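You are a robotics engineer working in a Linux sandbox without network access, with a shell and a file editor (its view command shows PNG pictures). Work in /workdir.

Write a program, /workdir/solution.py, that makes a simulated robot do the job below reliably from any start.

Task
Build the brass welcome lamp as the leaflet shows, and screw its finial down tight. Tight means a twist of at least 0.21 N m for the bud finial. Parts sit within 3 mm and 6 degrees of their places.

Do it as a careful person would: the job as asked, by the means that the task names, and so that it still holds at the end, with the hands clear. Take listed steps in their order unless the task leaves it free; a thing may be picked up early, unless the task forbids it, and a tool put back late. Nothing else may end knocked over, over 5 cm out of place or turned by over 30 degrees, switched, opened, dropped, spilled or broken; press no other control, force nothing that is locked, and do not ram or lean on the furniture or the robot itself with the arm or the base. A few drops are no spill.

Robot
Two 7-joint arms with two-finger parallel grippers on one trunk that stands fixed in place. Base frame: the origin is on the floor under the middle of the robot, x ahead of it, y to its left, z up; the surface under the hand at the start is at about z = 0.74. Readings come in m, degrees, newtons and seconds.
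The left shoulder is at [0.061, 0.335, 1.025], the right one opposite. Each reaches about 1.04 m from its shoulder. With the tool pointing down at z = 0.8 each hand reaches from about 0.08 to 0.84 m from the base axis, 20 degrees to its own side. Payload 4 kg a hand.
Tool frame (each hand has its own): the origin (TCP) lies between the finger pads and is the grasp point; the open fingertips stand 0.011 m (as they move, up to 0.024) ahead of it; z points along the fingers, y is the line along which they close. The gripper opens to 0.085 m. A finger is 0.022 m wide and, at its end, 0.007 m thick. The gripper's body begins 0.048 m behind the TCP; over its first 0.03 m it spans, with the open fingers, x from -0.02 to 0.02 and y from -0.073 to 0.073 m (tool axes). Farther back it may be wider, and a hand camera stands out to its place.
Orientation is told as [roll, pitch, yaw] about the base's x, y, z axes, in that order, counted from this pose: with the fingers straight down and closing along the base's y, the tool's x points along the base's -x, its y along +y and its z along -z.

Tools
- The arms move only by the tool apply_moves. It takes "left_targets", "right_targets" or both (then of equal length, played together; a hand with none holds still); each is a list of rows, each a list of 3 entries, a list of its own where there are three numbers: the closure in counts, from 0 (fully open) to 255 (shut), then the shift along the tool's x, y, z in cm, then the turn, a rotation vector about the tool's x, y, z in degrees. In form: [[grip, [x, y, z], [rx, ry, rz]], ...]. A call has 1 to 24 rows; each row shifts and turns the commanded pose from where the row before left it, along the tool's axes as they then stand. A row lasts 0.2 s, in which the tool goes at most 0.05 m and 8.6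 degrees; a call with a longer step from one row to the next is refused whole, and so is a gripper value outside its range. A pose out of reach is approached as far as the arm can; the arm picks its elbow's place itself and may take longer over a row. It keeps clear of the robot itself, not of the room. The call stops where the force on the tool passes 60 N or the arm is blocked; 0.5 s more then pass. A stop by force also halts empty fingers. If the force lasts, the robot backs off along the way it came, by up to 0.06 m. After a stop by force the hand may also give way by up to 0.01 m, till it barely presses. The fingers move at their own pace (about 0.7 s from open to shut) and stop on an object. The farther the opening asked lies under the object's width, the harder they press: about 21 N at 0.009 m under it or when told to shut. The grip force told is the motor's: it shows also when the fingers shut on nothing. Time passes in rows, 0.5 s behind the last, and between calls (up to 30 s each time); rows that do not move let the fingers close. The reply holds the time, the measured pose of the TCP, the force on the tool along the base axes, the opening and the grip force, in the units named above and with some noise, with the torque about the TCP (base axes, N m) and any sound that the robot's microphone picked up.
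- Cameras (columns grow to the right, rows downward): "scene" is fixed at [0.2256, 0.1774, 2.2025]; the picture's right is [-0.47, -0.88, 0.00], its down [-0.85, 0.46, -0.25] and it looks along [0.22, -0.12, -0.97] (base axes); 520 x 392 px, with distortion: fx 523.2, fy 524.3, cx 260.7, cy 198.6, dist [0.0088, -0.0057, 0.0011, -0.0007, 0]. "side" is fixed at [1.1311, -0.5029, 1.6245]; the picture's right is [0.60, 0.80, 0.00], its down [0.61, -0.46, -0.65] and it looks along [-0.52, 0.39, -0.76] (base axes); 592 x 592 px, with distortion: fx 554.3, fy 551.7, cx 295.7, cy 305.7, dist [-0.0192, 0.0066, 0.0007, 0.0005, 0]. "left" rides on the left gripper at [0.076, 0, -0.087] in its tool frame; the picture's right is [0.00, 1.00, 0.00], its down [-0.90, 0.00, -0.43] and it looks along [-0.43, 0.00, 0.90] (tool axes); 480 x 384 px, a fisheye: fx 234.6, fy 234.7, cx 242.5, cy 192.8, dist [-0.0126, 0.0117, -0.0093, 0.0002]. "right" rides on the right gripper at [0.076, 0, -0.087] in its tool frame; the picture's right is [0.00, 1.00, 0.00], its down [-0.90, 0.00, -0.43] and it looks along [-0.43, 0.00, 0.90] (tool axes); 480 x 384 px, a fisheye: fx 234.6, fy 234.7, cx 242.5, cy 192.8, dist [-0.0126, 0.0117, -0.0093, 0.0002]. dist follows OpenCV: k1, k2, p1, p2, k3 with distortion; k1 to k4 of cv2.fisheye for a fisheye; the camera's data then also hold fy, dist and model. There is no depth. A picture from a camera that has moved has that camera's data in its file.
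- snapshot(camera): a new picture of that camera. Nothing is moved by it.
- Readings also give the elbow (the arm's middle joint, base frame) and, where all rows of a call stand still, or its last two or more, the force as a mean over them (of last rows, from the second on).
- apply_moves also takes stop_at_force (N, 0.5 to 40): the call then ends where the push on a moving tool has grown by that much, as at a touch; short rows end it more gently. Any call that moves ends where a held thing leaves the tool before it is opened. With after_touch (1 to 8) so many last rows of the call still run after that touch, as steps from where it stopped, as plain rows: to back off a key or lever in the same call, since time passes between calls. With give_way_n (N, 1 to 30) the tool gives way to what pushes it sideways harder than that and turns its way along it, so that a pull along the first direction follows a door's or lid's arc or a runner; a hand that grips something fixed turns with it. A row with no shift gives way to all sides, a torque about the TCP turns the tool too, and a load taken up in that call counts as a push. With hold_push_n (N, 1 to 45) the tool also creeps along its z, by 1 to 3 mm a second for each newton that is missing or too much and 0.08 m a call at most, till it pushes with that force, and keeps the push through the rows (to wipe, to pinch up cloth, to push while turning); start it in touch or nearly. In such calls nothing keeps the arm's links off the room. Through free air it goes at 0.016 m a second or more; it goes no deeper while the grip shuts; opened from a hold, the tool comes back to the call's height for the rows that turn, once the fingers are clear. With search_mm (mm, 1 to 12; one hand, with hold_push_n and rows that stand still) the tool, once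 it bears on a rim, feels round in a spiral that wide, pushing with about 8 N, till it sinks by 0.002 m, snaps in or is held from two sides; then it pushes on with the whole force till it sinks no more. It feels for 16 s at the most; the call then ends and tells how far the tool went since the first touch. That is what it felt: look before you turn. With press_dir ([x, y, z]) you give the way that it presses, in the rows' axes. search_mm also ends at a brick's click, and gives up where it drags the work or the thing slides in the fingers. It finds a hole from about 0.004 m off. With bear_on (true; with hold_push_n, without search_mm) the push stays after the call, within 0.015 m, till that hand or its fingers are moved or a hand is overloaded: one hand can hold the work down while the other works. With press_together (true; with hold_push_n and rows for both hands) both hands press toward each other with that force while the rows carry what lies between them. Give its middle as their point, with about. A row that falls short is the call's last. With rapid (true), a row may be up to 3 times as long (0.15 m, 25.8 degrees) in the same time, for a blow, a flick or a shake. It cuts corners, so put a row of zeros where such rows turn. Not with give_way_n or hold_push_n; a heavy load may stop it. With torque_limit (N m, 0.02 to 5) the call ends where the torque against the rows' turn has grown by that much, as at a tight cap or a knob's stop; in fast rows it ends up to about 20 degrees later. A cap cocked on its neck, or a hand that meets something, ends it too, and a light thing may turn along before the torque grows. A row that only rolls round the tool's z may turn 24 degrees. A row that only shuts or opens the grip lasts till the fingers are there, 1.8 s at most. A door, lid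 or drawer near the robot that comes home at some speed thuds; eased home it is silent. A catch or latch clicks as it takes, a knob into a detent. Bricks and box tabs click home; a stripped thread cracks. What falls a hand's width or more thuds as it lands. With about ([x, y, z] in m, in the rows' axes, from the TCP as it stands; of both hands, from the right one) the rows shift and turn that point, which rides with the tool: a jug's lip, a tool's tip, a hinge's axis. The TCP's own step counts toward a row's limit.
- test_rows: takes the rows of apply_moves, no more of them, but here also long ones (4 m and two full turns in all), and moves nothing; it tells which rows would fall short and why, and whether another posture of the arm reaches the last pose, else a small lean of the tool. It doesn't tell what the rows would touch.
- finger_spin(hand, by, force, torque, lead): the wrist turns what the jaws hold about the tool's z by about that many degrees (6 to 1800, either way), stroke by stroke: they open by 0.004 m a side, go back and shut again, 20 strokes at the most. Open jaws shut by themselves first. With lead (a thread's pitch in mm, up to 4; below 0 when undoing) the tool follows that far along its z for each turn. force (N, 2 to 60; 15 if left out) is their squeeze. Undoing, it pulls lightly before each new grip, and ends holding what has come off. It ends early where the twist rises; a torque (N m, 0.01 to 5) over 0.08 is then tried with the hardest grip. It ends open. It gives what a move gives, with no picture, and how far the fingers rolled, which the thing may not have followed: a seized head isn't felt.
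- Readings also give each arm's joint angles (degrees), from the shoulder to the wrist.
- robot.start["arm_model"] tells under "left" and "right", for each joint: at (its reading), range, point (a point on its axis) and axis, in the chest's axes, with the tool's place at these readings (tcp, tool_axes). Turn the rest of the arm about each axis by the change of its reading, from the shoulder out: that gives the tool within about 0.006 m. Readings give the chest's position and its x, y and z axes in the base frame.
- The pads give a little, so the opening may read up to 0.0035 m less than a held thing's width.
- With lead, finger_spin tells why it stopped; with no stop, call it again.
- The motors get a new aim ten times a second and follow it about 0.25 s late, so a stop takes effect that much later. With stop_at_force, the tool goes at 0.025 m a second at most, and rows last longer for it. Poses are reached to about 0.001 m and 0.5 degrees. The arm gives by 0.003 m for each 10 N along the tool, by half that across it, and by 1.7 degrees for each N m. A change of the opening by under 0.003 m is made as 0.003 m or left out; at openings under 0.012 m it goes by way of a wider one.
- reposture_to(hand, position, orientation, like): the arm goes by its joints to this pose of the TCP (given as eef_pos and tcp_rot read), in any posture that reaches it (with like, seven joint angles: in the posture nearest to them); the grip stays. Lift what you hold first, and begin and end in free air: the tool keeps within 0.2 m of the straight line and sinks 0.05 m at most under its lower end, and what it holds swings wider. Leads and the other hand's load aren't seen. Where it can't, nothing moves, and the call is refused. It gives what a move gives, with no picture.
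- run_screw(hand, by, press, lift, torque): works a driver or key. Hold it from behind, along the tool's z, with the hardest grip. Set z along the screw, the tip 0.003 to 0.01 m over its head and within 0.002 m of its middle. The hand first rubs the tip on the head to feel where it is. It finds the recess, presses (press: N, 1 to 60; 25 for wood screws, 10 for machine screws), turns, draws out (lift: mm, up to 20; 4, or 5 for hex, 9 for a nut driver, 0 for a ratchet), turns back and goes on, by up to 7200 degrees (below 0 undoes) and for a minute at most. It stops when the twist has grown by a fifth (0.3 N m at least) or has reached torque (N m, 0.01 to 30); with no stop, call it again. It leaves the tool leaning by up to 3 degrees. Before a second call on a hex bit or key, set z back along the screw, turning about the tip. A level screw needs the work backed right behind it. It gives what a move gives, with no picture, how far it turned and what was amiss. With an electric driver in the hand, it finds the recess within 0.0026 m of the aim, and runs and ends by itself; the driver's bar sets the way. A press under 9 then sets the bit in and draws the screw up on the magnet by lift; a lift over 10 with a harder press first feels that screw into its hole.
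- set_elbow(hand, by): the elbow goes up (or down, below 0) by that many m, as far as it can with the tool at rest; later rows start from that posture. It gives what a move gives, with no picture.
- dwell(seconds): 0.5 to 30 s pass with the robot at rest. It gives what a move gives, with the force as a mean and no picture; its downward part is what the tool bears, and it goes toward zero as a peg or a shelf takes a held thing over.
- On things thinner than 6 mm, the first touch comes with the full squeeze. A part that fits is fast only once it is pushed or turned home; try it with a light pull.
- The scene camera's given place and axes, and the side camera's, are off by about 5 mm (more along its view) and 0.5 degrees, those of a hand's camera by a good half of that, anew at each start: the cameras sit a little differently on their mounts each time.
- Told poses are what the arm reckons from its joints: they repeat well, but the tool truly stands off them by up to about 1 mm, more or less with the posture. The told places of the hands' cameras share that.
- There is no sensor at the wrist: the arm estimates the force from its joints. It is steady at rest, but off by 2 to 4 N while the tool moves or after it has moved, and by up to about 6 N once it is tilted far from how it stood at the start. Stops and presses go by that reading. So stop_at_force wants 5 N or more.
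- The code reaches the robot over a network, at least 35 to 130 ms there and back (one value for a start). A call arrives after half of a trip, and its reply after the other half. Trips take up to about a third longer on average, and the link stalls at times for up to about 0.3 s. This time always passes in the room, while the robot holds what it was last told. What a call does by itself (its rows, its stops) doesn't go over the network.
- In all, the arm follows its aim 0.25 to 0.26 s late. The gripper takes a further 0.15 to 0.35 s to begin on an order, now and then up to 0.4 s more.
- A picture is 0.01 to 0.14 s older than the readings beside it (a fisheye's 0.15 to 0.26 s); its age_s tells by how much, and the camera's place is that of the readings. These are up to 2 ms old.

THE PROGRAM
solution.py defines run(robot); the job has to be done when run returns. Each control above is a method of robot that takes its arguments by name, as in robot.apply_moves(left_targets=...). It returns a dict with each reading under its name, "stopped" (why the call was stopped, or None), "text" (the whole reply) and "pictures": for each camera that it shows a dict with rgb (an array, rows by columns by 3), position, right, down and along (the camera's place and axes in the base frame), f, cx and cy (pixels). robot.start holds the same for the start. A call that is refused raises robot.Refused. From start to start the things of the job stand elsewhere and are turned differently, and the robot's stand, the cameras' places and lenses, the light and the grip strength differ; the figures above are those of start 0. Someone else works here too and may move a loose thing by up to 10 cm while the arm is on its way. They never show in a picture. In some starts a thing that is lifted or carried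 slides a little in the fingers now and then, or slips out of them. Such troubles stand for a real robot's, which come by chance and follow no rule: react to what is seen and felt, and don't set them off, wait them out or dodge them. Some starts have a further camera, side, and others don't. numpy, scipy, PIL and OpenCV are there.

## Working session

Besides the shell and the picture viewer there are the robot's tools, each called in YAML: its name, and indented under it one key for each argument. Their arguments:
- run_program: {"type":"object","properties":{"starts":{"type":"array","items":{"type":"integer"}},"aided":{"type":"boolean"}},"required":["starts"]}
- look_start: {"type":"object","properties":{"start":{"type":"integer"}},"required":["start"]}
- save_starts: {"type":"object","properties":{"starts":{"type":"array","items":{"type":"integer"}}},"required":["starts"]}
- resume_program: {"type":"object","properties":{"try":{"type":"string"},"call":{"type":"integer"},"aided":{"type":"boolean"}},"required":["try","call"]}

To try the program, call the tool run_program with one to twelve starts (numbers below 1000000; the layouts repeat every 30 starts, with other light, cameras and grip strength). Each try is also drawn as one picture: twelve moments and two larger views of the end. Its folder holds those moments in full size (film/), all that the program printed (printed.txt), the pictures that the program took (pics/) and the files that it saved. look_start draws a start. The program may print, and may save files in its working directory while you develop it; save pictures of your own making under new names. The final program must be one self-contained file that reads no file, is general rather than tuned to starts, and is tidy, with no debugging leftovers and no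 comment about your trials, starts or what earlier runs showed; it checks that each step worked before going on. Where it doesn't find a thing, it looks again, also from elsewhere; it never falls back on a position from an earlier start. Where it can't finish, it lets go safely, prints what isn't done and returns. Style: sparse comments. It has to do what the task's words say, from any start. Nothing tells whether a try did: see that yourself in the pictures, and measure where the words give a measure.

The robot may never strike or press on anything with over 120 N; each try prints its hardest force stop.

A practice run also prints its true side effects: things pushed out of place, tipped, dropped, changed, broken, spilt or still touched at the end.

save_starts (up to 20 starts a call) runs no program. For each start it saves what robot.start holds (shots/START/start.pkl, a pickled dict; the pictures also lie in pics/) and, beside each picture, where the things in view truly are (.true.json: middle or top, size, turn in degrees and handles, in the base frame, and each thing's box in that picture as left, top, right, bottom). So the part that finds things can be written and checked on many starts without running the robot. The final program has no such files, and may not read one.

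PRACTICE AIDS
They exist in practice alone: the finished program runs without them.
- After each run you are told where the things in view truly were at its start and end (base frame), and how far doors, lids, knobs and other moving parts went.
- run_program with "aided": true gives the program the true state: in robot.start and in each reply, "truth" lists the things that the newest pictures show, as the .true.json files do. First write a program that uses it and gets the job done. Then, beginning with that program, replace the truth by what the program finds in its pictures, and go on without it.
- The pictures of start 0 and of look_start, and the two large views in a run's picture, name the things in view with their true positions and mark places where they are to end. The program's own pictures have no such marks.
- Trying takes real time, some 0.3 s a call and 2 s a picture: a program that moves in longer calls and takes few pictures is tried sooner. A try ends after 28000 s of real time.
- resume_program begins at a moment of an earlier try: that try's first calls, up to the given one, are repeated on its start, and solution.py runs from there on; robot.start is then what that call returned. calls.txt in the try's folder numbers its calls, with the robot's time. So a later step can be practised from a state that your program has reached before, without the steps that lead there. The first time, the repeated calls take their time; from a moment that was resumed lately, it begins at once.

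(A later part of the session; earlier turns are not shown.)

```bash
cd /workdir && ls && ls runs | tail -12 && wc -l src/* && for s in 100 101 102 103 104 105; do echo == $s; grep -v '^ \.' runs/038_start$s/log.txt | grep -E 'DROP|SETBACK|SET ASIDE|HAND OVER|DRAG|BOLDER' | cut -c1-170 | head -40; done
```

```text
__pycache__
base.py
build.py
dev.py
devfit.py
drops.py
dump.py
ed.py
ex1.py
ex2.py
ex3.py
ex4.py
fake.py
fin.py
geo.py
harness.py
leaf.py
mont.py
ortho.py
pics
rect.py
rep.py
runs
shapefit.py
shots
solution.py
src
st.py
start0
t1.py
t10.py
t11.py
t12.py
t13.py
t14.py
t15.py
t16.py
t17.py
t18.py
t19.py
t2.py
t20.py
t21.py
t22.py
t23.py
t24.py
t25.py
t26.py
t27.py
t28.py
t29.py
t3.py
t30.py
t31.py
t32.py
t33.py
t34.py
t35.py
t36.py
t37.py
t38.py
t39.py
t4.py
t40.py
t41.py
t42.py
t43.py
t44.py
t45.py
t46.py
t47.py
t48.py
t49.py
t5.py
t50.py
t51.py
t52.py
t53.py
t54.py
t55.py
t6.py
t7.py
t8.py
t9.py
top.py
truth.py
v
x1.py
xbase.py
035_start62
035_start63
036_start2
036_start5
037_start2
037_start5
038_start100
038_start101
038_start102
038_start103
038_start104
038_start105
   102 src/a_geometry.py
   179 src/b_shapes.py
   303 src/c_vision.py
   306 src/d_survey.py
   292 src/e_hand.py
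   209 src/f_plan.py
   753 src/g_job.py
    50 src/z_devlog.py
  2194 total
== 100
SETBACK not all parts were seen 
DROP large dish [728.7  88.9 848.9] tilt 1
SETBACK dropped on purpose 
DROP ball sleeve [541.1 261.3 769.1] tilt 0
SETBACK dropped on purpose 
DROP hub [557.3 370.4 799.2] tilt 0
SETBACK dropped on purpose 
DROP arm [ 636.2 -488.9  804.8] tilt 16
SETBACK dropped on purpose 
SET ASIDE arm [ 808.9 -305.2  751.4] to [572.3 265.3] right (6.6, 16.6, 1.2616528925619834) can_add tilt 16 16
SET ASIDE arm [748.9 -87.5 751.4] to [572.3 265.3] right (22, 32, 1.2616528925619834) can_add tilt 16 16
SET ASIDE arm [ 653.8 -502.3  747.8] to [556.5 266.4] right (20.7, 30.7, 0.9457851239669421) can_take tilt 90 90
HAND OVER [590.7 285.5 748. ] left (array([580., 240., 850.]), Grip(pose=array([[-1. ,  0. ,  0. , 62.2],
SET ASIDE finial [452.9 369.7 755.9] to [571.5 338.9] left (32, 46.0, 0.7302479338842974) can_add tilt 90 0
DROP finial [521.8 339.6 816.3] tilt 31
SETBACK dropped on purpose 
SET ASIDE finial [542.8 381.5 756. ] to [572.2 338.9] left (32, 46.0, 0.5831404958677686) can_add tilt 90 0
DROP oil cup [ 653.2 -385.8  812.1] tilt 1
SETBACK dropped on purpose 
== 101
SET ASIDE finial [505.7  93.6 755.9] to [630.1 398.6] right (32, 46.0, 0.5831404958677686) can_take tilt 90 0
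DROP finial [523.8  78.3 793.1] tilt 90
SETBACK dropped on purpose 
SET ASIDE finial [500.8  98.7 754.3] to [630.1 374.1] left (32, 46.0, 0.37438016528925616) can_take tilt 117 90
SET ASIDE arm [ 540.3 -215.2  753.9] to [ 556.5 -423.4] right (80, 85.3, 0.8) can_take tilt 90 90
SETBACK the fingers did not shut on the arm 
SET ASIDE arm [ 540.  -215.9  754. ] to [ 615.8 -319.6] right (80, 85.3, 0.8) can_take tilt 90 90
DROP large dish [680.4 228.4 945.4] tilt 0
SETBACK dropped on purpose 
DROP hub [519.7 454.9 848.5] tilt 0
SETBACK dropped on purpose 
DROP arm [ 659.4 -463.2  933.7] tilt 17
SETBACK dropped on purpose 
SET ASIDE arm [ 648.7 -335.9  748. ] to [615.8 259.8] right (20.7, 30.7, 0.9904132231404958) can_take tilt 90 90
HAND OVER [647.6 241.3 747.9] left (array([ 580., -240.,  850.]), Grip(pose=array([[ 1. ,  0. ,  0. , 62.2],
SETBACK no arm is in sight 
SETBACK not all parts were seen 
BOLDER 0.0
BOLDER 1.5
BOLDER 3.0
BOLDER 4.5
SETBACK the arm lies where neither hand can take it 
SETBACK no arm is in sight 
SET ASIDE oil cup [488.  -38.5 752.9] to [608.9 228. ] left (38, 52.0, 0.1322314049586777) out_of_the_way tilt 0 0
BOLDER 0.0
BOLDER 1.5
BOLDER 3.0
BOLDER 4.5
SETBACK the arm lies where neither hand can take it 
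SETBACK not all parts were seen 
SETBACK no arm is in sight 
BOLDER 0.0
BOLDER 1.5
BOLDER 3.0
BOLDER 4.5
SETBACK the arm lies where neither hand can take it 
BOLDER 0.0
BOLDER 1.5
BOLDER 3.0
BOLDER 4.5
== 102
SET ASIDE finial [472.    5.3 756.1] to [ 602.5 -363.6] left (32, 46.0, 0.7302479338842974) can_take tilt 90 0
DROP large dish [668.1 336.6 801. ] tilt 0
SETBACK dropped on purpose 
DROP large dish [668.5 336.9 824.6] tilt 0
SETBACK dropped on purpose 
DROP arm [601.4 -98.  824.5] tilt 16
SETBACK dropped on purpose 
DROP arm [ 349.9 -238.3  796.4] tilt 16
SETBACK dropped on purpose 
SETBACK not all parts were seen 
DROP arm [ 461.6 -127.9  946.3] tilt 1
SETBACK dropped on purpose 
SETBACK not all parts were seen 
SETBACK not all parts were seen 
HAND OVER [ 427.4 -123.5  761.7] left (array([580., 240., 850.]), Grip(pose=array([[ 1. ,  0. , -0.3, 41.4],
SET ASIDE arm [ 594.4 -138.3  748. ] to [ 464.3 -421.6] right (20.7, 30.7, 0.8267768595041323) can_take tilt 90 90
DROP arm [ 608.8 -172.   790.6] tilt 89
SETBACK dropped on purpose 
SETBACK not all parts were seen 
SETBACK not all parts were seen 
SET ASIDE arm [ 624.  -138.6  748. ] to [ 464.3 -428.8] right (20.7, 30.7, 0.8267768595041323) can_take tilt 90 90
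SET ASIDE arm [ 496.8 -447.2  748.1] to [ 503.2 -468.2] right (20.7, 30.7, 0.8267768595041323) can_take tilt 90 90
SETBACK the arm is not where it was expected 
SETBACK not all parts were seen 
SETBACK not all parts were seen 
BOLDER 0.0
BOLDER 1.5
SET ASIDE arm [ 489.9 -242.5  755.8] to [ 464.3 -418.8] right (80, 85.3, 0.8) can_take tilt 90 90
SETBACK the fingers did not shut on the arm 
SETBACK not all parts were seen 
SETBACK not all parts were seen 
SET ASIDE arm [ 490.8 -233.   757. ] to [ 464.3 -426. ] right (13.6, 21.6, 1.6049586776859504) can_take tilt 90 90
SET ASIDE arm [ 496.8 -447.9  748. ] to [ 503.2 -465.4] right (20.7, 30.7, 0.811900826446281) can_take tilt 88 90
SETBACK the arm is not where it was expected 
== 103
SET ASIDE finial [536.9  92.8 755.9] to [467. 159.] left (32, 46.0, 0.3) can_take tilt 90 90
DROP bell sleeve [758.9 -78.3 867.2] tilt 0
SETBACK dropped on purpose 
SETBACK the right hand lost what it held 
DROP large dish [690.7 120.5 792.5] tilt 0
SETBACK dropped on purpose 
DROP arm [474.7  47.1 954.4] tilt 16
SETBACK dropped on purpose 
SET ASIDE arm [ 871.  -387.   751.4] to [511.1 363. ] right (6.6, 16.6, 1.2616528925619834) can_add tilt 16 16
HAND OVER [479.6  68.1 747.9] right (array([580., 240., 850.]), Grip(pose=array([[-1. ,  0. ,  0. , 62.2],
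DROP arm [506.2 125.1 833.1] tilt 81
SETBACK dropped on purpose 
HAND OVER [597.3 116.1 748. ] left (array([500., 240., 850.]), Grip(pose=array([[ 1. ,  0. , -0.3, 67.8],
SETBACK the left hand lost what it held 
DROP hub cap [435.4 222.6 968.3] tilt 1
SETBACK dropped on purpose 
SET ASIDE hub cap [606.1  42.1 771.5] to [549.2 348.8] left (63, 77.0, 0.9694214876033058) can_add tilt 90 90
SETBACK the hub cap is not where it was expected 
BOLDER 0.0
SETBACK the hub cap is not where it was expected 
SET ASIDE hub cap [582.   42.9 771.4] to [549.2 349.1] left (63, 77.0, 0.9694214876033058) can_add tilt 96 90
SETBACK the hub cap is not where it was expected 
SET ASIDE hub cap [605.9  42.3 771.5] to [549.2 348.8] left (63, 77.0, 0.9694214876033058) can_add tilt 90 90
SETBACK the hub cap is not where it was expected 
SET ASIDE hub cap [556.6 -66.3 771.5] to [548.6 348.8] left (63, 77.0, 0.9694214876033058) can_add tilt 90 90
SETBACK the hub cap is not where it was expected 
SET ASIDE hub cap [586.3  41.1 771.4] to [552.7 355.2] left (63, 77.0, 0.5975206611570247) can_take tilt 99 180
SET ASIDE finial [503.5  57.7 754.1] to [550.8 338.6] left (32, 46.0, 0.37438016528925616) out_of_the_way tilt 118 127
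DROP finial [449.8  61.3 863. ] tilt 112
SETBACK dropped on purpose 
SET ASIDE hub cap [607.4  41.6 771.5] to [549.2 349.1] left (63, 77.0, 0.9694214876033058) can_add tilt 90 90
SETBACK the hub cap is not where it was expected 
SETBACK the hub cap is not where it was expected 
SETBACK the hub cap is not where it was expected 
== 104
SET ASIDE oil cup [470.2  45.9 752.8] to [615.8 286.1] left (38, 52.0, 0.0) can_take tilt 0 0
DROP oil cup [469.7  45.2 811.6] tilt 1
SETBACK dropped on purpose 
SET ASIDE oil cup [483.7  70.7 752.8] to [615.8 286.1] left (38, 52.0, 0.0) can_take tilt 0 0
SET ASIDE spool sleeve [573.1  92.8 762.9] to [656.2 219.4] left (28, 42.0, 0.0) can_take tilt 0 0
DROP bell sleeve [945.6 354.8 784.3] tilt 0
SETBACK dropped on purpose 
DROP large dish [787.2 232.3 898.5] tilt 0
SETBACK dropped on purpose 
DROP arm [ 824.8 -252.1  780. ] tilt 16
SETBACK dropped on purpose 
DROP arm [ 584.2 -397.1  876.5] tilt 3
SETBACK dropped on purpose 
SET ASIDE arm [711.9 -84.2 751.5] to [540.3 482.2] left (6.6, 16.6, 1.2616528925619834) can_add tilt 16 16
BOLDER 0.0
BOLDER 1.5
BOLDER 3.0
BOLDER 4.5
SETBACK the arm lies where neither hand can take it 
BOLDER 0.0
BOLDER 1.5
BOLDER 3.0
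BOLDER 4.5
DRAG arm [ 850.2 -254.1  747.9] right [-48.3 -12.9   0. ] 20
SETBACK the arm lies where neither hand can take it 
BOLDER 0.0
BOLDER 1.5
BOLDER 3.0
BOLDER 4.5
DRAG arm [ 851.7 -253.2  747.9] right [-48.3 -12.9   0. ] 20
SETBACK the arm lies where neither hand can take it 
BOLDER 0.0
BOLDER 1.5
BOLDER 3.0
BOLDER 4.5
DRAG arm [ 852.8 -251.7  748. ] right [-48.3 -12.9   0. ] 20
SETBACK the arm lies where neither hand can take it 
BOLDER 0.0
BOLDER 1.5
BOLDER 3.0
== 105
SETBACK the bell sleeve is not where it was expected 
DROP large dish [660.2 212.5 800.2] tilt 0
SETBACK dropped on purpose 
DROP large dish [661.3 213.5 921.1] tilt 0
SETBACK dropped on purpose 
DROP ball sleeve [515.2 276.4 793.3] tilt 0
SETBACK dropped on purpose 
DROP hub [572.3 445.4 791.7] tilt 1
SETBACK dropped on purpose 
DROP arm [675.6 -53.7 943.5] tilt 16
SETBACK dropped on purpose 
SET ASIDE arm [ 501.6 -253.1  765.3] to [522.5 246.3] right (6.6, 16.6, 0.5) can_add tilt 1 16
SET ASIDE arm [ 517.5 -172.1  759.8] to [522.5 246.3] right (22, 32, 0.8385123966942148) can_add tilt 31 16
SET ASIDE arm [ 518.9 -367.4  762.8] to [522.5 246.3] right (6.6, 16.6, 0.5) can_add tilt 0 16
SET ASIDE arm [ 519.7 -367.1  762.2] to [522.5 246.3] right (22, 32, 0.5) can_add tilt 5 16
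HAND OVER [ 718.7 -200.2  748.1] right (array([ 580., -240.,  850.]), Grip(pose=array([[-1. ,  0. ,  0.3, 56.6],
DROP small dish [809.2 394.9 865.9] tilt 0
SETBACK dropped on purpose 
SET ASIDE finial [364.  -27.4 756. ] to [521.5 238.9] left (32, 46.0, 0.7302479338842974) can_add tilt 90 0
DROP oil cup [ 377.3 -328.5  981.6] tilt 0
SETBACK dropped on purpose 
DROP oil cup [ 638.5 -141.3  800. ] tilt 1
SETBACK dropped on purpose 
SETBACK not all parts were seen 
DROP oil cup [ 728.2 -367.8  769.8] tilt 0
SETBACK dropped on purpose 
DROP oil cup [ 729.5 -367.   799.6] tilt 1
SETBACK dropped on purpose 
SETBACK not all parts were seen 
SET ASIDE oil cup [ 705.1 -104.3  753.4] to [ 632.6 -276.8] right (38, 52.0, 1.2694214876033059) can_add tilt 180 85
BOLDER 0.0
BOLDER 1.5
SETBACK the oil cup is not where it was expected 
SETBACK no oil cup is in sight 
SETBACK not all parts were seen 
BOLDER 3.0
BOLDER 4.5
SETBACK the oil cup lies where neither hand can take it 
SETBACK no oil cup is in sight 
SETBACK not all parts were seen 
```

```bash
cd /workdir && cat src/g_job.py
```

```text
# ---------------------------------------------------------------- the lamp

Seat = collections.namedtuple('Seat', 'base poses entry keep')
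STEPS = [BELL, LARGE_DISH, BALL, HUB, *[ARM] * 6, CAP, SPOOL, SMALL_DISH, FINIAL, *[CUP] * 6]
LEVEL = {BELL: FOOT_DECK, LARGE_DISH: 63, BALL: 81, HUB: 121, CAP: 147, SPOOL: 160, SMALL_DISH: 204, FINIAL: 224}
IN_SLOT = shift(SLOT_AT, 0, HUB_DECK - TENON_DEPTH)
ON_PAD = shift(PEG_AT, 0, PAD_TOP)
PECKS = [(-0.2, 0), (-1.1, 0), (0.8, 0), (0, 1), (0, -1), (-2, 0), (1.8, 0), (-1.2, 1), (-1.2, -1), (1, 1), (1, -1)]
REACH = 625.0
SURVEY_LEVEL = 1045.0
TRIES = 30
TIGHT = 0.21

UPRIGHT = np.array([20, 20, 0.3, 0.01, 0.01, 30])
SEATED = np.array([2, 2, 1, 1.5, 1.5, 5])
GRIPPED = np.array([0.6, 1.2, 0.6, 1.0, 1.5, 1.5])
SLIPPED = np.array([6, 1.5, 6, 3, 15, 3])
IN_AIR = np.array([3, 3, 3, 2, 2, 2])


def lamp_before(foot, shape):
    """The lamp that stands in the way when that shape's turn comes, with arms wherever they might be."""
    steps = STEPS[:len(STEPS) - STEPS[::-1].index(shape) - 1]
    things = [foot] + [Thing(step, above(foot.pose, LEVEL[step])) for step in LEVEL if step in steps]
    for spin in SPINS[::2]:
        arm = above(foot.pose, LEVEL[HUB]) @ spin @ IN_SLOT
        things += [Thing(step, pose) for step, pose in ((ARM, arm), (CUP, arm @ ON_PAD)) if step in steps]
    return things


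def on_table(shape, poses):
    return Seat(None, [alike for pose in poses for alike in rolled(shape, pose)], 0, None)


def gap_to_lane(points, start, end):
    way = end - start
    share = np.clip((points - start) @ way / (way @ way + 1e-9), 0, 1)
    return length(points - start - share[..., None] * way)


def outline_of(thing):
    return carry(thing.pose, thing.shape.skin)[:, :2]


def has_moved(thing, pose, distance, angle):
    step = step_between(pose, thing.pose, thing.shape.centre)
    return length(step[:3]) > distance or length(step[3:]) > angle


def lies_flat(part, goal):
    error = step_between(goal, part.pose, part.shape.centre)
    return error[2] < 2.2 and length(error[3:5]) < 4


def sits_well(part, goal):
    return lies_flat(part, goal) and (part.shape is not SMALL_DISH or not has_moved(part, goal, math.inf, 2.5))


class Job:
    def __init__(self, robot):
        self.robot = robot
        self.hands = [Hand(robot, 'left'), Hand(robot, 'right')]
        self.furniture, self.loose, self.lamp = [], [], []
        self.doubtful, self.askew, self.tried = [], [], []
        self.table = self.site = None
        self.surveys, self.boldness = 0, 0.0
        self.unsure, self.prepared, self.tight = True, False, False

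    def things(self, *but):
        return [thing for thing in self.furniture + self.loose + self.lamp if thing not in but]

    def on_lamp(self, shape):
        return [thing for thing in self.lamp if thing.shape is shape]

    def other(self, hand):
        return self.hands[hand is self.hands[0]]

    # ------------------------------------------------------------ getting about

    def surroundings(self, hand):
        return Obstacles(self.things() + [self.other(hand).as_thing()])

    def travel(self, hand, goal):
        poses = route(hand, goal, self.surroundings(hand))
        if poses is None:
            raise Setback(f'no free way for the {hand.name} hand')
        hand.follow(poses)

    def park(self, hand):
        if length(hand.pose[:3, 3] - hand.home[:3, 3]) > 15:
            self.travel(hand, hand.home)
            hand.straighten()

    def wake(self):
        for hand in self.hands:
            hand.send(between(hand.pose, above(hand.pose, max(1090 - hand.pose[2, 3], 0))))
        for hand in sorted(self.hands, key=lambda hand: -hand.pose[1, 3] * hand.side):
            hand.send(between(hand.pose, shift(hand.home[:3, 3] - hand.pose[:3, 3]) @ hand.pose))
            hand.straighten()

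    def look_around(self, hand, offsets, targets=None):
        """Pictures from places beside the hand's own, as far as they are free, drawn back till the targets show."""
        start, obstacles, views = hand.pose, self.surroundings(hand), []
        margin = min(obstacles.clearance(hand, start, hand.opening, hand.held) - 1, 6)
        aside = unit(start[:3, 1] * [1, 1, 0])
        for offset in offsets:
            places = [shift(aside * offset * share + np.cross(aside, Z) * back) @ start
                      for share in (1.0, 0.5, 0.0) for back in range(0, 80, 12)]
            if targets is not None:
                places.sort(key=lambda place: -hand.view(None, place).sees(targets, 4.0).sum())
            ways = (between(hand.pose, place, 12.0) for place in places)
            hand.follow(next((poses for poses in ways if obstacles.allow(hand, poses, margin)), [hand.pose]))
            views.append(hand.look())
        return views

    # ------------------------------------------------------------ knowing where things are

    def sweep(self):
        """Pictures of the whole table, from other places each time."""
        views, self.surveys = [], self.surveys + 1
        lanes = np.array([530, 380, 230, 80]) + (-35, 0, 35)[self.surveys % 3]
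        for hand in self.hands:
            self.park(self.other(hand))
            hand.set_opening(FULL_OPENING)
            for x, yaw, ys in ((480, 90, lanes), (600, 270, lanes[::-1])):
                for y in ys:
                    self.travel(hand, shift(x, y * hand.side, SURVEY_LEVEL) @ turn(Z, yaw * hand.side) @ DOWN)
                    views.append(hand.look())
        return views

    def survey(self):
        """Finds the furniture, the lamp and the loose parts afresh."""
        views = self.sweep()
        if self.table is None:
            for hand in self.hands:
                hand.camera.balance([view.rgb for view in views if view.camera is hand.camera])
            calibrate(views, [], (14, 10, 6, 3, 2, 1.5))
            parts = find_parts(views, *find_furniture(views), KIT)
            calibrate(views, [part for part in parts if part.score > 0.6], (2.5, 1.5, 1.5))
        *self.table, self.furniture = find_furniture(views)
        if len(self.lamp) == 1 and not self.doubtful:
            self.lamp = []
        if self.lamp:
            self.find_lamp(views)
        parts = find_parts(views, *self.table, self.furniture, self.missing(), self.lamp)
        self.lamp += [Thing(FOOT, shift(*part.pose[:2, 3], TABLE), UPRIGHT) for part in parts if part.shape is FOOT]
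        self.loose = [part for part in parts if part.shape is not FOOT]
        for part in list(self.doubtful):
            if self.unseen()[part.shape] and self.shows(part, views):
                self.doubtful.remove(part)
                self.lamp.append(part)
        self.doubtful = [part for part in self.doubtful if self.unseen()[part.shape]]
        note('survey', [(p.shape.name, *p.centre.round().astype(int).tolist(), round(p.score, 2).item(), round(tilt_of(p.pose @ DOWN))) for p in parts], [step_between(h.camera.told, h.camera.pose, np.zeros(3)) for h in self.hands], self.table, [(f.shape.name, f.pose[:2, 3], round(heading(f.pose[:3, 0]))) for f in self.furniture])  #DEV
        if self.unseen() and (self.surveys % 3 or not self.lamp):
            raise Setback('not all parts were seen')

    def missing(self):
        return collections.Counter(KIT) - collections.Counter(part.shape for part in self.lamp)

    def unseen(self):
        return self.missing() - collections.Counter(part.shape for part in self.loose)

    def shows(self, part, views):
        """Whether these views show the part in its place on the lamp."""
        trial, views = Thing(part.shape, part.pose, SEATED), best_views(part, views, 6)
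        score = fit(trial, views, self.things(part), fine=(4, 2.5, 1.5, 1.5))
        note('SHOWS', part.shape.name, '%.2f' % score, step_between(part.pose, trial.pose, part.shape.centre))  #DEV
        return score > 0.33

    def widest(self):
        return (self.on_lamp(LARGE_DISH) or self.lamp)[0]

    def shift_lamp(self, way):
        for thing in self.lamp + self.doubtful:
            thing.pose = shift(way[0], way[1], 0) @ thing.pose

    def find_lamp(self, views):
        """Looks for the lamp all round the place where it stood, and for the arms or cups last put on it."""
        widest = self.widest()
        near = best_views(widest, views, 5)
        ways = sorted(lattice((-110, -110, 0), (110, 110, 0), 12.0)[::2], key=length)
        trials = []
        for way in [np.zeros(3), *ways]:
            trial = Thing(widest.shape, shift(way) @ widest.pose, UPRIGHT)
            trials.append((fit(trial, near, coarse=(6, 3), fine=()), trial))
            if trials[-1][0] > 0.5:
                break
        self.shift_lamp(max(trials, key=lambda entry: entry[0])[1].centre - widest.centre)
        for part in self.on_lamp(self.lamp[-1].shape):
            if part.shape in (ARM, CUP) and not self.shows(part, views):
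                self.lamp.remove(part)
                self.doubtful.append(part)

    def measure(self, thing, views, least, others=None, **options):
        """Fits the thing to the views; where they don't show it, it isn't where it was."""
        before = thing.pose
        others = self.things() if others is None else others
        others = [other for other in others if length(other.centre - thing.centre) < other.shape.radius + 150]
        score = fit(thing, views, others, **options)
        note_fit(sys._getframe(1).f_code.co_name, thing, views, others, score, before)  #DEV
        if score < least:
            thing.pose = before
            raise Setback(f'the {thing.shape.name} is not where it was expected')
        return score

    def confirm(self, part, views, others):
        """Measures a loose part, which the newest picture must still show."""
        self.measure(part, views, 0.3, others)
        if agreement([Edges(part, views[-1], others)], 0.8) < 0.27:
            raise Setback(f'the {part.shape.name} has moved')

    def check_hold(self, hand, views):
        """Finds how the part sits in the fingers; its distance from the camera is kept unless it has clearly slid."""
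        views, held, up = [view.in_tool_frame() for view in views], hand.held, hand.pose[2, :3]
        held.firm = 3.5 * unit(held.centre - hand.camera.pose[:3, 3])
        start, best = held.pose, self.measure(held, views, 0, []) + 0.1
        for drop in (0, 4, 8):
            slid = Thing(held.shape, shift(-drop * up) @ start, SLIPPED, 0.6 * unit(np.cross(Y, up)))
            score = self.measure(slid, views, 0, [], coarse=(9, 6, 4, 3))
            if score > best:
                note('SLID', held.shape.name, '%.2f %.2f' % (best - 0.1, score), step_between(held.pose, slid.pose, held.shape.centre))  #DEV
                held.pose, best = slid.pose, score
            if best > 0.55:
                break
        self.measure(held, views, 0.3, [])

    # ------------------------------------------------------------ taking and leaving

    def taking(self, part, slack=0.0):
        return Passage(self.things(part), [part], HOVER, 3.0 - self.boldness, slack, self.tried)

    def leaving(self, seat, *but, slack=0.0):
        if seat.base is None:
            return Passage(self.things(*but), [], HOVER, 5.0, slack)
        return Passage(self.things(*but, *self.lamp), self.lamp, seat.entry + 14, 5.0, slack)

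    def goals(self, seat):
        """The poses that a part may take in the seat, straight under those at which it enters."""
        base = np.eye(4) if seat.base is None else seat.base.pose
        return [above(base @ pose @ shift(seat.entry * Z), -seat.entry) for pose in seat.poses]

    def grasp(self, plan):
        """Shuts the hand on the part; False if the plan turns out not to suit the way the part lies."""
        hand, part, grip, way = plan
        other = self.other(hand)
        others = self.things() + [other.as_thing()] * bool(other.held)
        if not other.held:
            self.park(other)
        self.travel(hand, shift(way * HOVER) @ part.pose @ grip.pose)
        hand.set_opening(grip.opening)
        views = self.look_around(hand, (20, -20))
        score = self.measure(part, views, 0.1, others, coarse=(8, 5, 3, 3))
        if score < 0.55 and part in self.loose and second_look(part, views, others):
            return False
        self.confirm(part, views, others)
        tool = part.pose @ grip.pose
        if self.taking(part, 0.8).tightness(hand, tool, way, grip.width, grip.opening) == math.inf:
            return False
        hand.settle(shift(way * HOVER) @ tool, 1.0)
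        hand.grip, hand.way_out = grip, hand.pose
        self.tried.append(tool)
        if hand.feel(shift(way * 7) @ tool, 8, 5.0) or hand.feel(shift(way * 1.5) @ tool, 6, 1.5):
            raise Setback(f'the fingers met something on the way to the {part.shape.name}')
        self.confirm(part, views + [hand.look()], others)
        hand.settle(part.pose @ grip.pose, 0.7)
        hand.set_opening(grip.width - 12)
        if not -5 < hand.opening - grip.width < 2.5:
            raise Setback(f'the fingers did not shut on the {part.shape.name}')
        return True

    def pick(self, plan):
        hand, part, grip, way = plan
        if not self.grasp(plan):
            return False
        self.loose.remove(part)
        hand.held = Thing(part.shape, inverse(hand.pose) @ part.pose, GRIPPED)
        hand.back_out()
        self.check_hold(hand, [hand.look()])
        return True

    def pose_in(self, seat, hand):
        """The number of the seat's pose that suits the way the part is held, or None."""
        leaving = self.leaving(seat, slack=2.0)
        tools = [goal @ inverse(hand.held.pose) for goal in self.goals(seat)]
        return cheapest((abs(heading(hand.pose[:3, 1] @ tool[:3, 1::-1])) / 400, number,
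                         [(leaving, hand, tool, Z, *hand.grip[1:3])]) for number, tool in enumerate(tools))[1]

    def bring(self, hand, seat):
        """Carries the held part over the seat, and tells which of the seat's poses it is to take."""
        number = self.pose_in(seat, hand)
        if number is None:
            raise Setback(f'the {hand.held.shape.name} cannot be set down as it is held')
        self.travel(hand, above(self.goals(seat)[number] @ inverse(hand.held.pose), self.leaving(seat).distance))
        return number

    def put_down(self, hand, seat):
        shape, pose = hand.held.shape, self.goals(seat)[self.bring(hand, seat)]
        part = Thing(shape, pose, RESTING if pose[2, 2] > shape.rests[0][2, 2] - 0.01 else LYING)
        self.check_hold(hand, [hand.look()])
        tool = part.pose @ inverse(hand.held.pose)
        hand.move(above(tool, HOVER))
        hand.way_out = hand.pose
        if hand.feel(above(tool, 5), 8, 5.0):
            raise Setback('the place is not free')
        hand.feel(above(tool, -1.5), 5, 1.0)
        hand.let_go()
        hand.back_out()
        self.loose.append(part)
        self.measure(part, [hand.look()], 0.3, coarse=(6, 4, 3))

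    def get_rid(self, hand):
< truncated lines 313-448 >
...it from there."""
        _, plan = cheapest(ways_to_take(self.hands, part, TENON_GRIPS, self.taking(part)))
        if plan is None:
            return False
        giver, taker = plan.hand, self.other(plan.hand)
        meeting = Passage(self.things(part), [], HOVER, 13.0)
        _, choice = cheapest(ways_to_meet(giver, plan.grip, taker, all_grips(ARM), meeting))
        note('HAND OVER', part.centre, giver.name, choice and (choice[0][:3, 3], choice[1]))  #DEV
        if choice is None:
            return False
        pose, grip = choice
        if not self.pick(plan):
            return True
        self.travel(giver, pose @ plan.grip.pose)
        self.check_hold(giver, [giver.look()])
        part = Thing(ARM, giver.pose @ giver.held.pose, IN_AIR)
        if not self.grasp(Plan(taker, part, grip, -(part.pose @ grip.pose)[:3, 2])):
            raise Setback('the other hand cannot take the arm')
        taker.held, taker.way_out = Thing(ARM, inverse(taker.pose) @ part.pose, GRIPPED), None
        giver.way_out = giver.pose @ shift(-HOVER * Z)
        giver.let_go()
        giver.back_out()
        self.park(giver)
        self.check_hold(taker, [taker.look()])
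        self.get_rid(taker)
        return True

    # ------------------------------------------------------------ making room

    def choose_site(self):
        """The place within both hands' reach to which the foot is most easily slid."""
        here = self.lamp[0].pose[:2, 3]
        fixed = [outline_of(thing) for thing in self.furniture]
        loose = [(outline_of(part), part.shape) for part in self.loose]
        least, best = math.inf, here
        for site in [here, *lattice((self.table[0][0] + 85, -180), (620, 180), 15.0)]:
            reach = [length(site - hand.shoulder[:2]) for hand in self.hands]
            if max(reach) > REACH + 12 * (site is here) or min(reach) < 440:
                continue
            overlap = max([0] + [max(78 - gap_to_lane(points, here, site).min(), 95 - length(points - site).min())
                                 for points in fixed])
            cost = 0.05 * overlap if site is here else 1 + length(site - here) / 150 + overlap
            for points, shape in loose:
                if site is not here and gap_to_lane(points, here, site).min() < 76:
                    cost += 1
                elif length(points - site).min() < (125 if shape in STEPS[4:] else 90):
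                    cost += 0.6
            if cost < least:
                least, best = cost, site
        return best

    def site_foot(self):
        foot = self.lamp[0]
        here, self.site = foot.pose[:2, 3], self.choose_site()
        note('SITE', here, self.site)  #DEV
        if length(self.site - here) < 1:
            return True
        blocking = [part for part in self.loose if gap_to_lane(outline_of(part), here, self.site).min() < 76]
        if any(self.set_aside(part, self.can_take) for part in blocking):
            return False
        way = shift(*(self.site - here), 0)
        around = Obstacles(self.things(foot))
        there = Passage(self.things(foot), [Thing(FOOT, way @ foot.pose)], HOVER, 5.0)
        options = [(cost, plan, passages + [(there, plan.hand, way @ tool, plan.way, *plan.grip[1:3])])
                   for cost, plan, passages in ways_to_take(self.hands, foot, GRIPS[FOOT], self.taking(foot))
                   for tool in [foot.pose @ plan.grip.pose]
                   if plan.way is not Z and around.allow(plan.hand, between(tool, way @ tool), 4)]
        _, plan = cheapest(options)
        if plan is None:
            raise Setback('the foot cannot be slid')
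        if self.grasp(plan):
            hand, start = plan.hand, plan.hand.pose
            hand.feel(shift(*(self.site - foot.pose[:2, 3]), 0) @ start, 35, 5.0)
            self.shift_lamp(hand.pose[:3, 3] - start[:3, 3])
            hand.way_out = shift(plan.way * HOVER) @ hand.pose
            hand.let_go()
            hand.back_out()
            self.measure(foot, self.look_around(hand, (20, -20)), 0.3, coarse=(10, 6, 4, 3))
        return False

    def make_room(self):
        """Moves away the parts that the growing lamp would shut in."""
        return not any(not self.can_take(part) and self.set_aside(part, self.can_take) for part in list(self.loose))

    # ------------------------------------------------------------ assembling

    def free_seats(self, shape):
        foot = self.lamp[0]
        if shape is ARM:
            seats = [Seat(self.on_lamp(HUB)[0], [spin @ IN_SLOT], TENON_DEPTH, None) for spin in SPINS[::4]]
        elif shape is CUP:
            poses = [ON_PAD @ spin for spin in SPINS]
            seats = [Seat(arm, poses, ARM.high[2] - PAD_TOP, None) for arm in self.on_lamp(ARM)]
        else:
            spins = SPINS
            if shape is SMALL_DISH:
                spins = [turn(Z, heading(self.on_lamp(HUB)[0].pose[:3, 0])) @ spin for spin in SPINS[2::4]]
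            seats = [Seat(foot, [above(spin, LEVEL[shape]) for spin in spins], ROD_TOP - LEVEL[shape],
                          lambda points: points[:, 2] > max(LEVEL[shape] + 2, 160))]
        taken = [part.pose[:3, 3] for part in self.on_lamp(shape)]
        return [seat for seat in seats if all(length(self.goals(seat)[0][:3, 3] - place) > 12 for place in taken)]

    def best_plan(self, parts):
        """The cheapest way found to bring one of these like parts to a free seat: its cost, plan and seat."""
        best = math.inf, None, None
        for seat, part in itertools.product(self.free_seats(parts[0].shape), parts):
            takes = ways_to_take(self.hands, part, GRIPS[part.shape], self.taking(part))
            cost, plan = cheapest(ways_to_carry(takes, self.goals(seat), self.leaving(seat, part)))
            if cost < best[0]:
                best = cost, plan, seat
            if cost < 0.7:
                break
        return best

    def can_add(self, part):
        return self.best_plan([part])[0] < 3.5

    def aim(self, hand, seat):
        """Measures the seat and the held part in the same pictures."""
        mouth = carry(seat.base.pose @ seat.poses[0], [seat.entry * Z, max(seat.entry - 25, 0) * Z])
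        views = self.look_around(hand, (45, -45, 0), mouth)
        widest = self.widest()
        trial = Thing(widest.shape, widest.pose, UPRIGHT)
        self.measure(trial, views, 0.15, self.things(widest), coarse=(8, 5, 3), fine=())
        if has_moved(trial, widest.pose, 2.0, 90):
            self.shift_lamp(trial.centre - widest.centre)
        before = seat.base.pose
        self.measure(seat.base, views, 0.25, keep=seat.keep, fine=(4, 2.5, 1.5, 1.5))
        if seat.base.shape is HUB:
            for arm in self.on_lamp(ARM):
                arm.pose = seat.base.pose @ inverse(before) @ arm.pose
        self.check_hold(hand, views)

    def insert(self, hand, tool, entry):
        """Lowers the held part into its seat, trying places close by while it lands on the rim."""
        ahead = unit(hand.pose[:3, 0] * [1, 1, 0])
        for a, b in PECKS:
            mouth = shift(a * ahead + b * np.cross(Z, ahead) + entry * Z) @ tool
            hand.come_down(mouth)
            hand.feel(above(hand.pose, -10.5), 5, 0.7)
            note('peck', a, b, 'off line', hand.pose[:3, 3] - mouth[:3, 3])  #DEV
            depth = mouth[2, 3] - hand.pose[2, 3]
            if (hand.held.shape is FINIAL and depth > 2.5) or (depth > 4 and hand.press_down(tool[2, 3])):
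                return
            hand.move(above(hand.pose, mouth[2, 3] + 8 - hand.pose[2, 3]), 4.0)
        raise Setback(f'the {hand.held.shape.name} does not go in')

    def screw_down(self, hand, seated):
        """Turns the finial till the twist stops it, following it no lower than its seat."""
        hand.held = None
        for _ in range(8):
            if hand.spin(540, 1.2 * TIGHT):
                return
            hand.move(above(hand.pose, max(seated - hand.pose[2, 3], 0)))
        raise Setback('the finial turns without coming tight')

    def tighten(self):
        finial = self.on_lamp(FINIAL)[0]
        _, plan = cheapest(ways_to_take(self.hands, finial, GRIPS[FINIAL], self.taking(finial)))
        if plan is None or not self.grasp(plan):
            raise Setback('neither hand gets at the finial')
        hand = plan.hand
        self.screw_down(hand, hand.pose[2, 3] - (finial.pose[2, 3] - TABLE - LEVEL[FINIAL]))
        tight = hand.spin(120, 2 * TIGHT) or hand.spin(120, 1.3 * TIGHT)
        views = self.withdraw(hand)
        self.measure(finial, views, 0.25)
        note('TIGHT', tight, finial.pose[2, 3] - TABLE - LEVEL[FINIAL])  #DEV
        self.tight = tight and finial.pose[2, 3] - TABLE - LEVEL[FINIAL] < 2.5

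    def withdraw(self, hand):
        """Lets go and rises from the lamp, with two looks at it."""
        hand.let_go()
        hand.way_out = above(hand.pose, hand.way_out[2, 3] - hand.pose[2, 3])
        hand.move(above(hand.pose, 40), 8.0)
        views = [hand.look()]
        hand.back_out()
        return views + [hand.look()]

    def reseat(self, hand, grip, part, goal):
        """Takes hold of a part that sits badly, and turns it about its own axis or else presses it into its place."""
        tool, hand.grip, hand.way_out = part.pose @ grip.pose, grip, hand.pose
        hand.move(above(tool, hand.pose[2, 3] - tool[2, 3]))
        if hand.feel(above(tool, 3), 6, 3.0):
            return
        hand.settle(tool)
        hand.set_opening(grip.width - 12)
        hand.held = Thing(part.shape, inverse(grip.pose), GRIPPED)
        if lies_flat(part, goal):
            hand.move(shift(part.pose[:3, 3] - goal[:3, 3]) @ goal @ inverse(part.pose) @ hand.pose, 2.0)
        else:
            hand.move(above(goal @ grip.pose, max(part.pose[2, 3] - goal[2, 3], 0) + 1.5), 2.0)
            hand.press_down((goal @ grip.pose)[2, 3])

    def add(self, shape):
        parts = [part for part in self.loose if part.shape is shape]
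        if not parts:
            raise Setback(f'no {shape.name} is in sight')
        cost, plan, seat = self.best_plan(parts)
        if plan is None:
            return self.unblock(parts)
        hand = plan.hand
        note('ADD', shape.name, plan.part.centre, hand.name, np.array(plan.grip[1:]), 'cost %.2f' % cost, 'way', plan.way)  #DEV
        if not self.pick(plan):
            return
        number = self.bring(hand, seat)
        self.aim(hand, seat)
        part = Thing(shape, self.goals(seat)[number], SEATED)
        self.doubtful = [other for other in self.doubtful if length(other.centre - part.centre) > 12] + [part]
        grip = plan.grip._replace(pose=inverse(hand.held.pose))
        tool = part.pose @ grip.pose
        hand.way_out = above(tool, max(seat.entry + 14, 60))
        self.insert(hand, tool, seat.entry)
        if shape is FINIAL:
            self.screw_down(hand, tool[2, 3])
        views = self.withdraw(hand)
        if shape is HUB:
            self.find_slots(part, views)
        goal = part.pose
        self.measure(part, views, 0.25, fine=(4, 2.5, 1.5, 1.5))
        note('PLACED', shape.name, step_between(goal, part.pose, shape.centre))  #DEV
        for _ in range(4 if shape is SMALL_DISH else 2):
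            if shape is not FINIAL and not sits_well(part, goal):
                self.reseat(hand, grip, part, goal)
                self.measure(part, self.withdraw(hand), 0.25, fine=(4, 2.5, 1.5, 1.5))
                note('RESEATED', shape.name, step_between(goal, part.pose, shape.centre))  #DEV
        self.lamp.append(self.doubtful.pop())
        self.askew += [part] * (shape is not FINIAL and not sits_well(part, goal))
        self.boldness, self.tried, self.unsure = 0.0, [], not self.missing()

    def find_slots(self, hub, views):
        trials = [Thing(HUB, hub.pose @ turn(Z, angle), SEATED) for angle in range(0, 60, 4)]
        hub.pose = max(trials, key=lambda trial: fit(trial, views, self.things(hub), fine=(2.5, 1.5))).pose

    # ------------------------------------------------------------ the whole job

    def free_hands(self):
        """Backs both hands out of where they are, and sets down what they hold."""
        for hand in sorted(self.hands, key=lambda hand: bool(hand.held)):
            if hand.grip and not hand.held:
                hand.let_go()
            hand.back_out()
            if not hand.held and self.other(hand).held:
                self.park(hand)
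        for hand in self.hands:
            try:
                if hand.held:
                    self.check_hold(hand, [hand.look()])
                    self.get_rid(hand)
            except Setback:
                hand.back_out()
                if hand.held:
                    self.lay_down(hand)

    def advance(self):
        """Does the next thing that the job needs."""
        if self.unsure:
            self.free_hands()
            self.survey()
            self.unsure = False
        elif len(self.lamp) == 1 and not self.prepared:
            self.prepared = self.site_foot() and self.make_room()
        elif self.on_lamp(FINIAL) and not self.tight:
            self.tighten()
        else:
            self.add(STEPS[len(self.lamp) - 1])

    def build(self):
        if self.table is None: self.wake()  #DEV
        #FINAL self.wake()
        most, tries, trouble = 0, 0, 'the work does not get on'
        while self.unsure or self.missing():
            if tries > TRIES:
                raise Setback(trouble)
            note_state(self, 'survey' if self.unsure else STEPS[len(self.lamp) - 1].name)  #DEV
            try:
                self.advance()
            except (Setback, ValueError) as error:
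                note('SETBACK', error, '' if isinstance(error, Setback) else traceback.format_exc())  #DEV
                self.unsure, self.prepared, trouble = True, False, str(error)
                CALLS[1] += 1  #DEV
                if CALLS[1] > MAX_SETBACKS: raise Setback('dev limit')  #DEV
            most, tries = max(most, len(self.lamp)), 0 if len(self.lamp) > most else tries + 1

    def retire(self):
        """Sets down what the hands hold and takes them clear of the work."""
        for step in (self.free_hands, self.free_hands, *(functools.partial(self.park, hand) for hand in self.hands)):
            with contextlib.suppress(Setback):
                step()

    def shortcomings(self):
        lines = [f'{shape.name}: {count} not on the lamp' for shape, count in self.missing().items()]
        lines += [f'{part.shape.name}: sits askew' for part in self.askew if part in self.lamp]
        return lines + ['finial: not tight'] * (not self.tight)


def run(robot):
    job = Job(robot)
    try:
        job.build()
    except Setback as trouble:
        print('Stopped:', trouble)
    finally:
        note_save(job)  #DEV
        job.retire()
    shortcomings = job.shortcomings()
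    print('Not done: ' + '; '.join(shortcomings) if shortcomings else 'The lamp is built and its finial is tight.')
```

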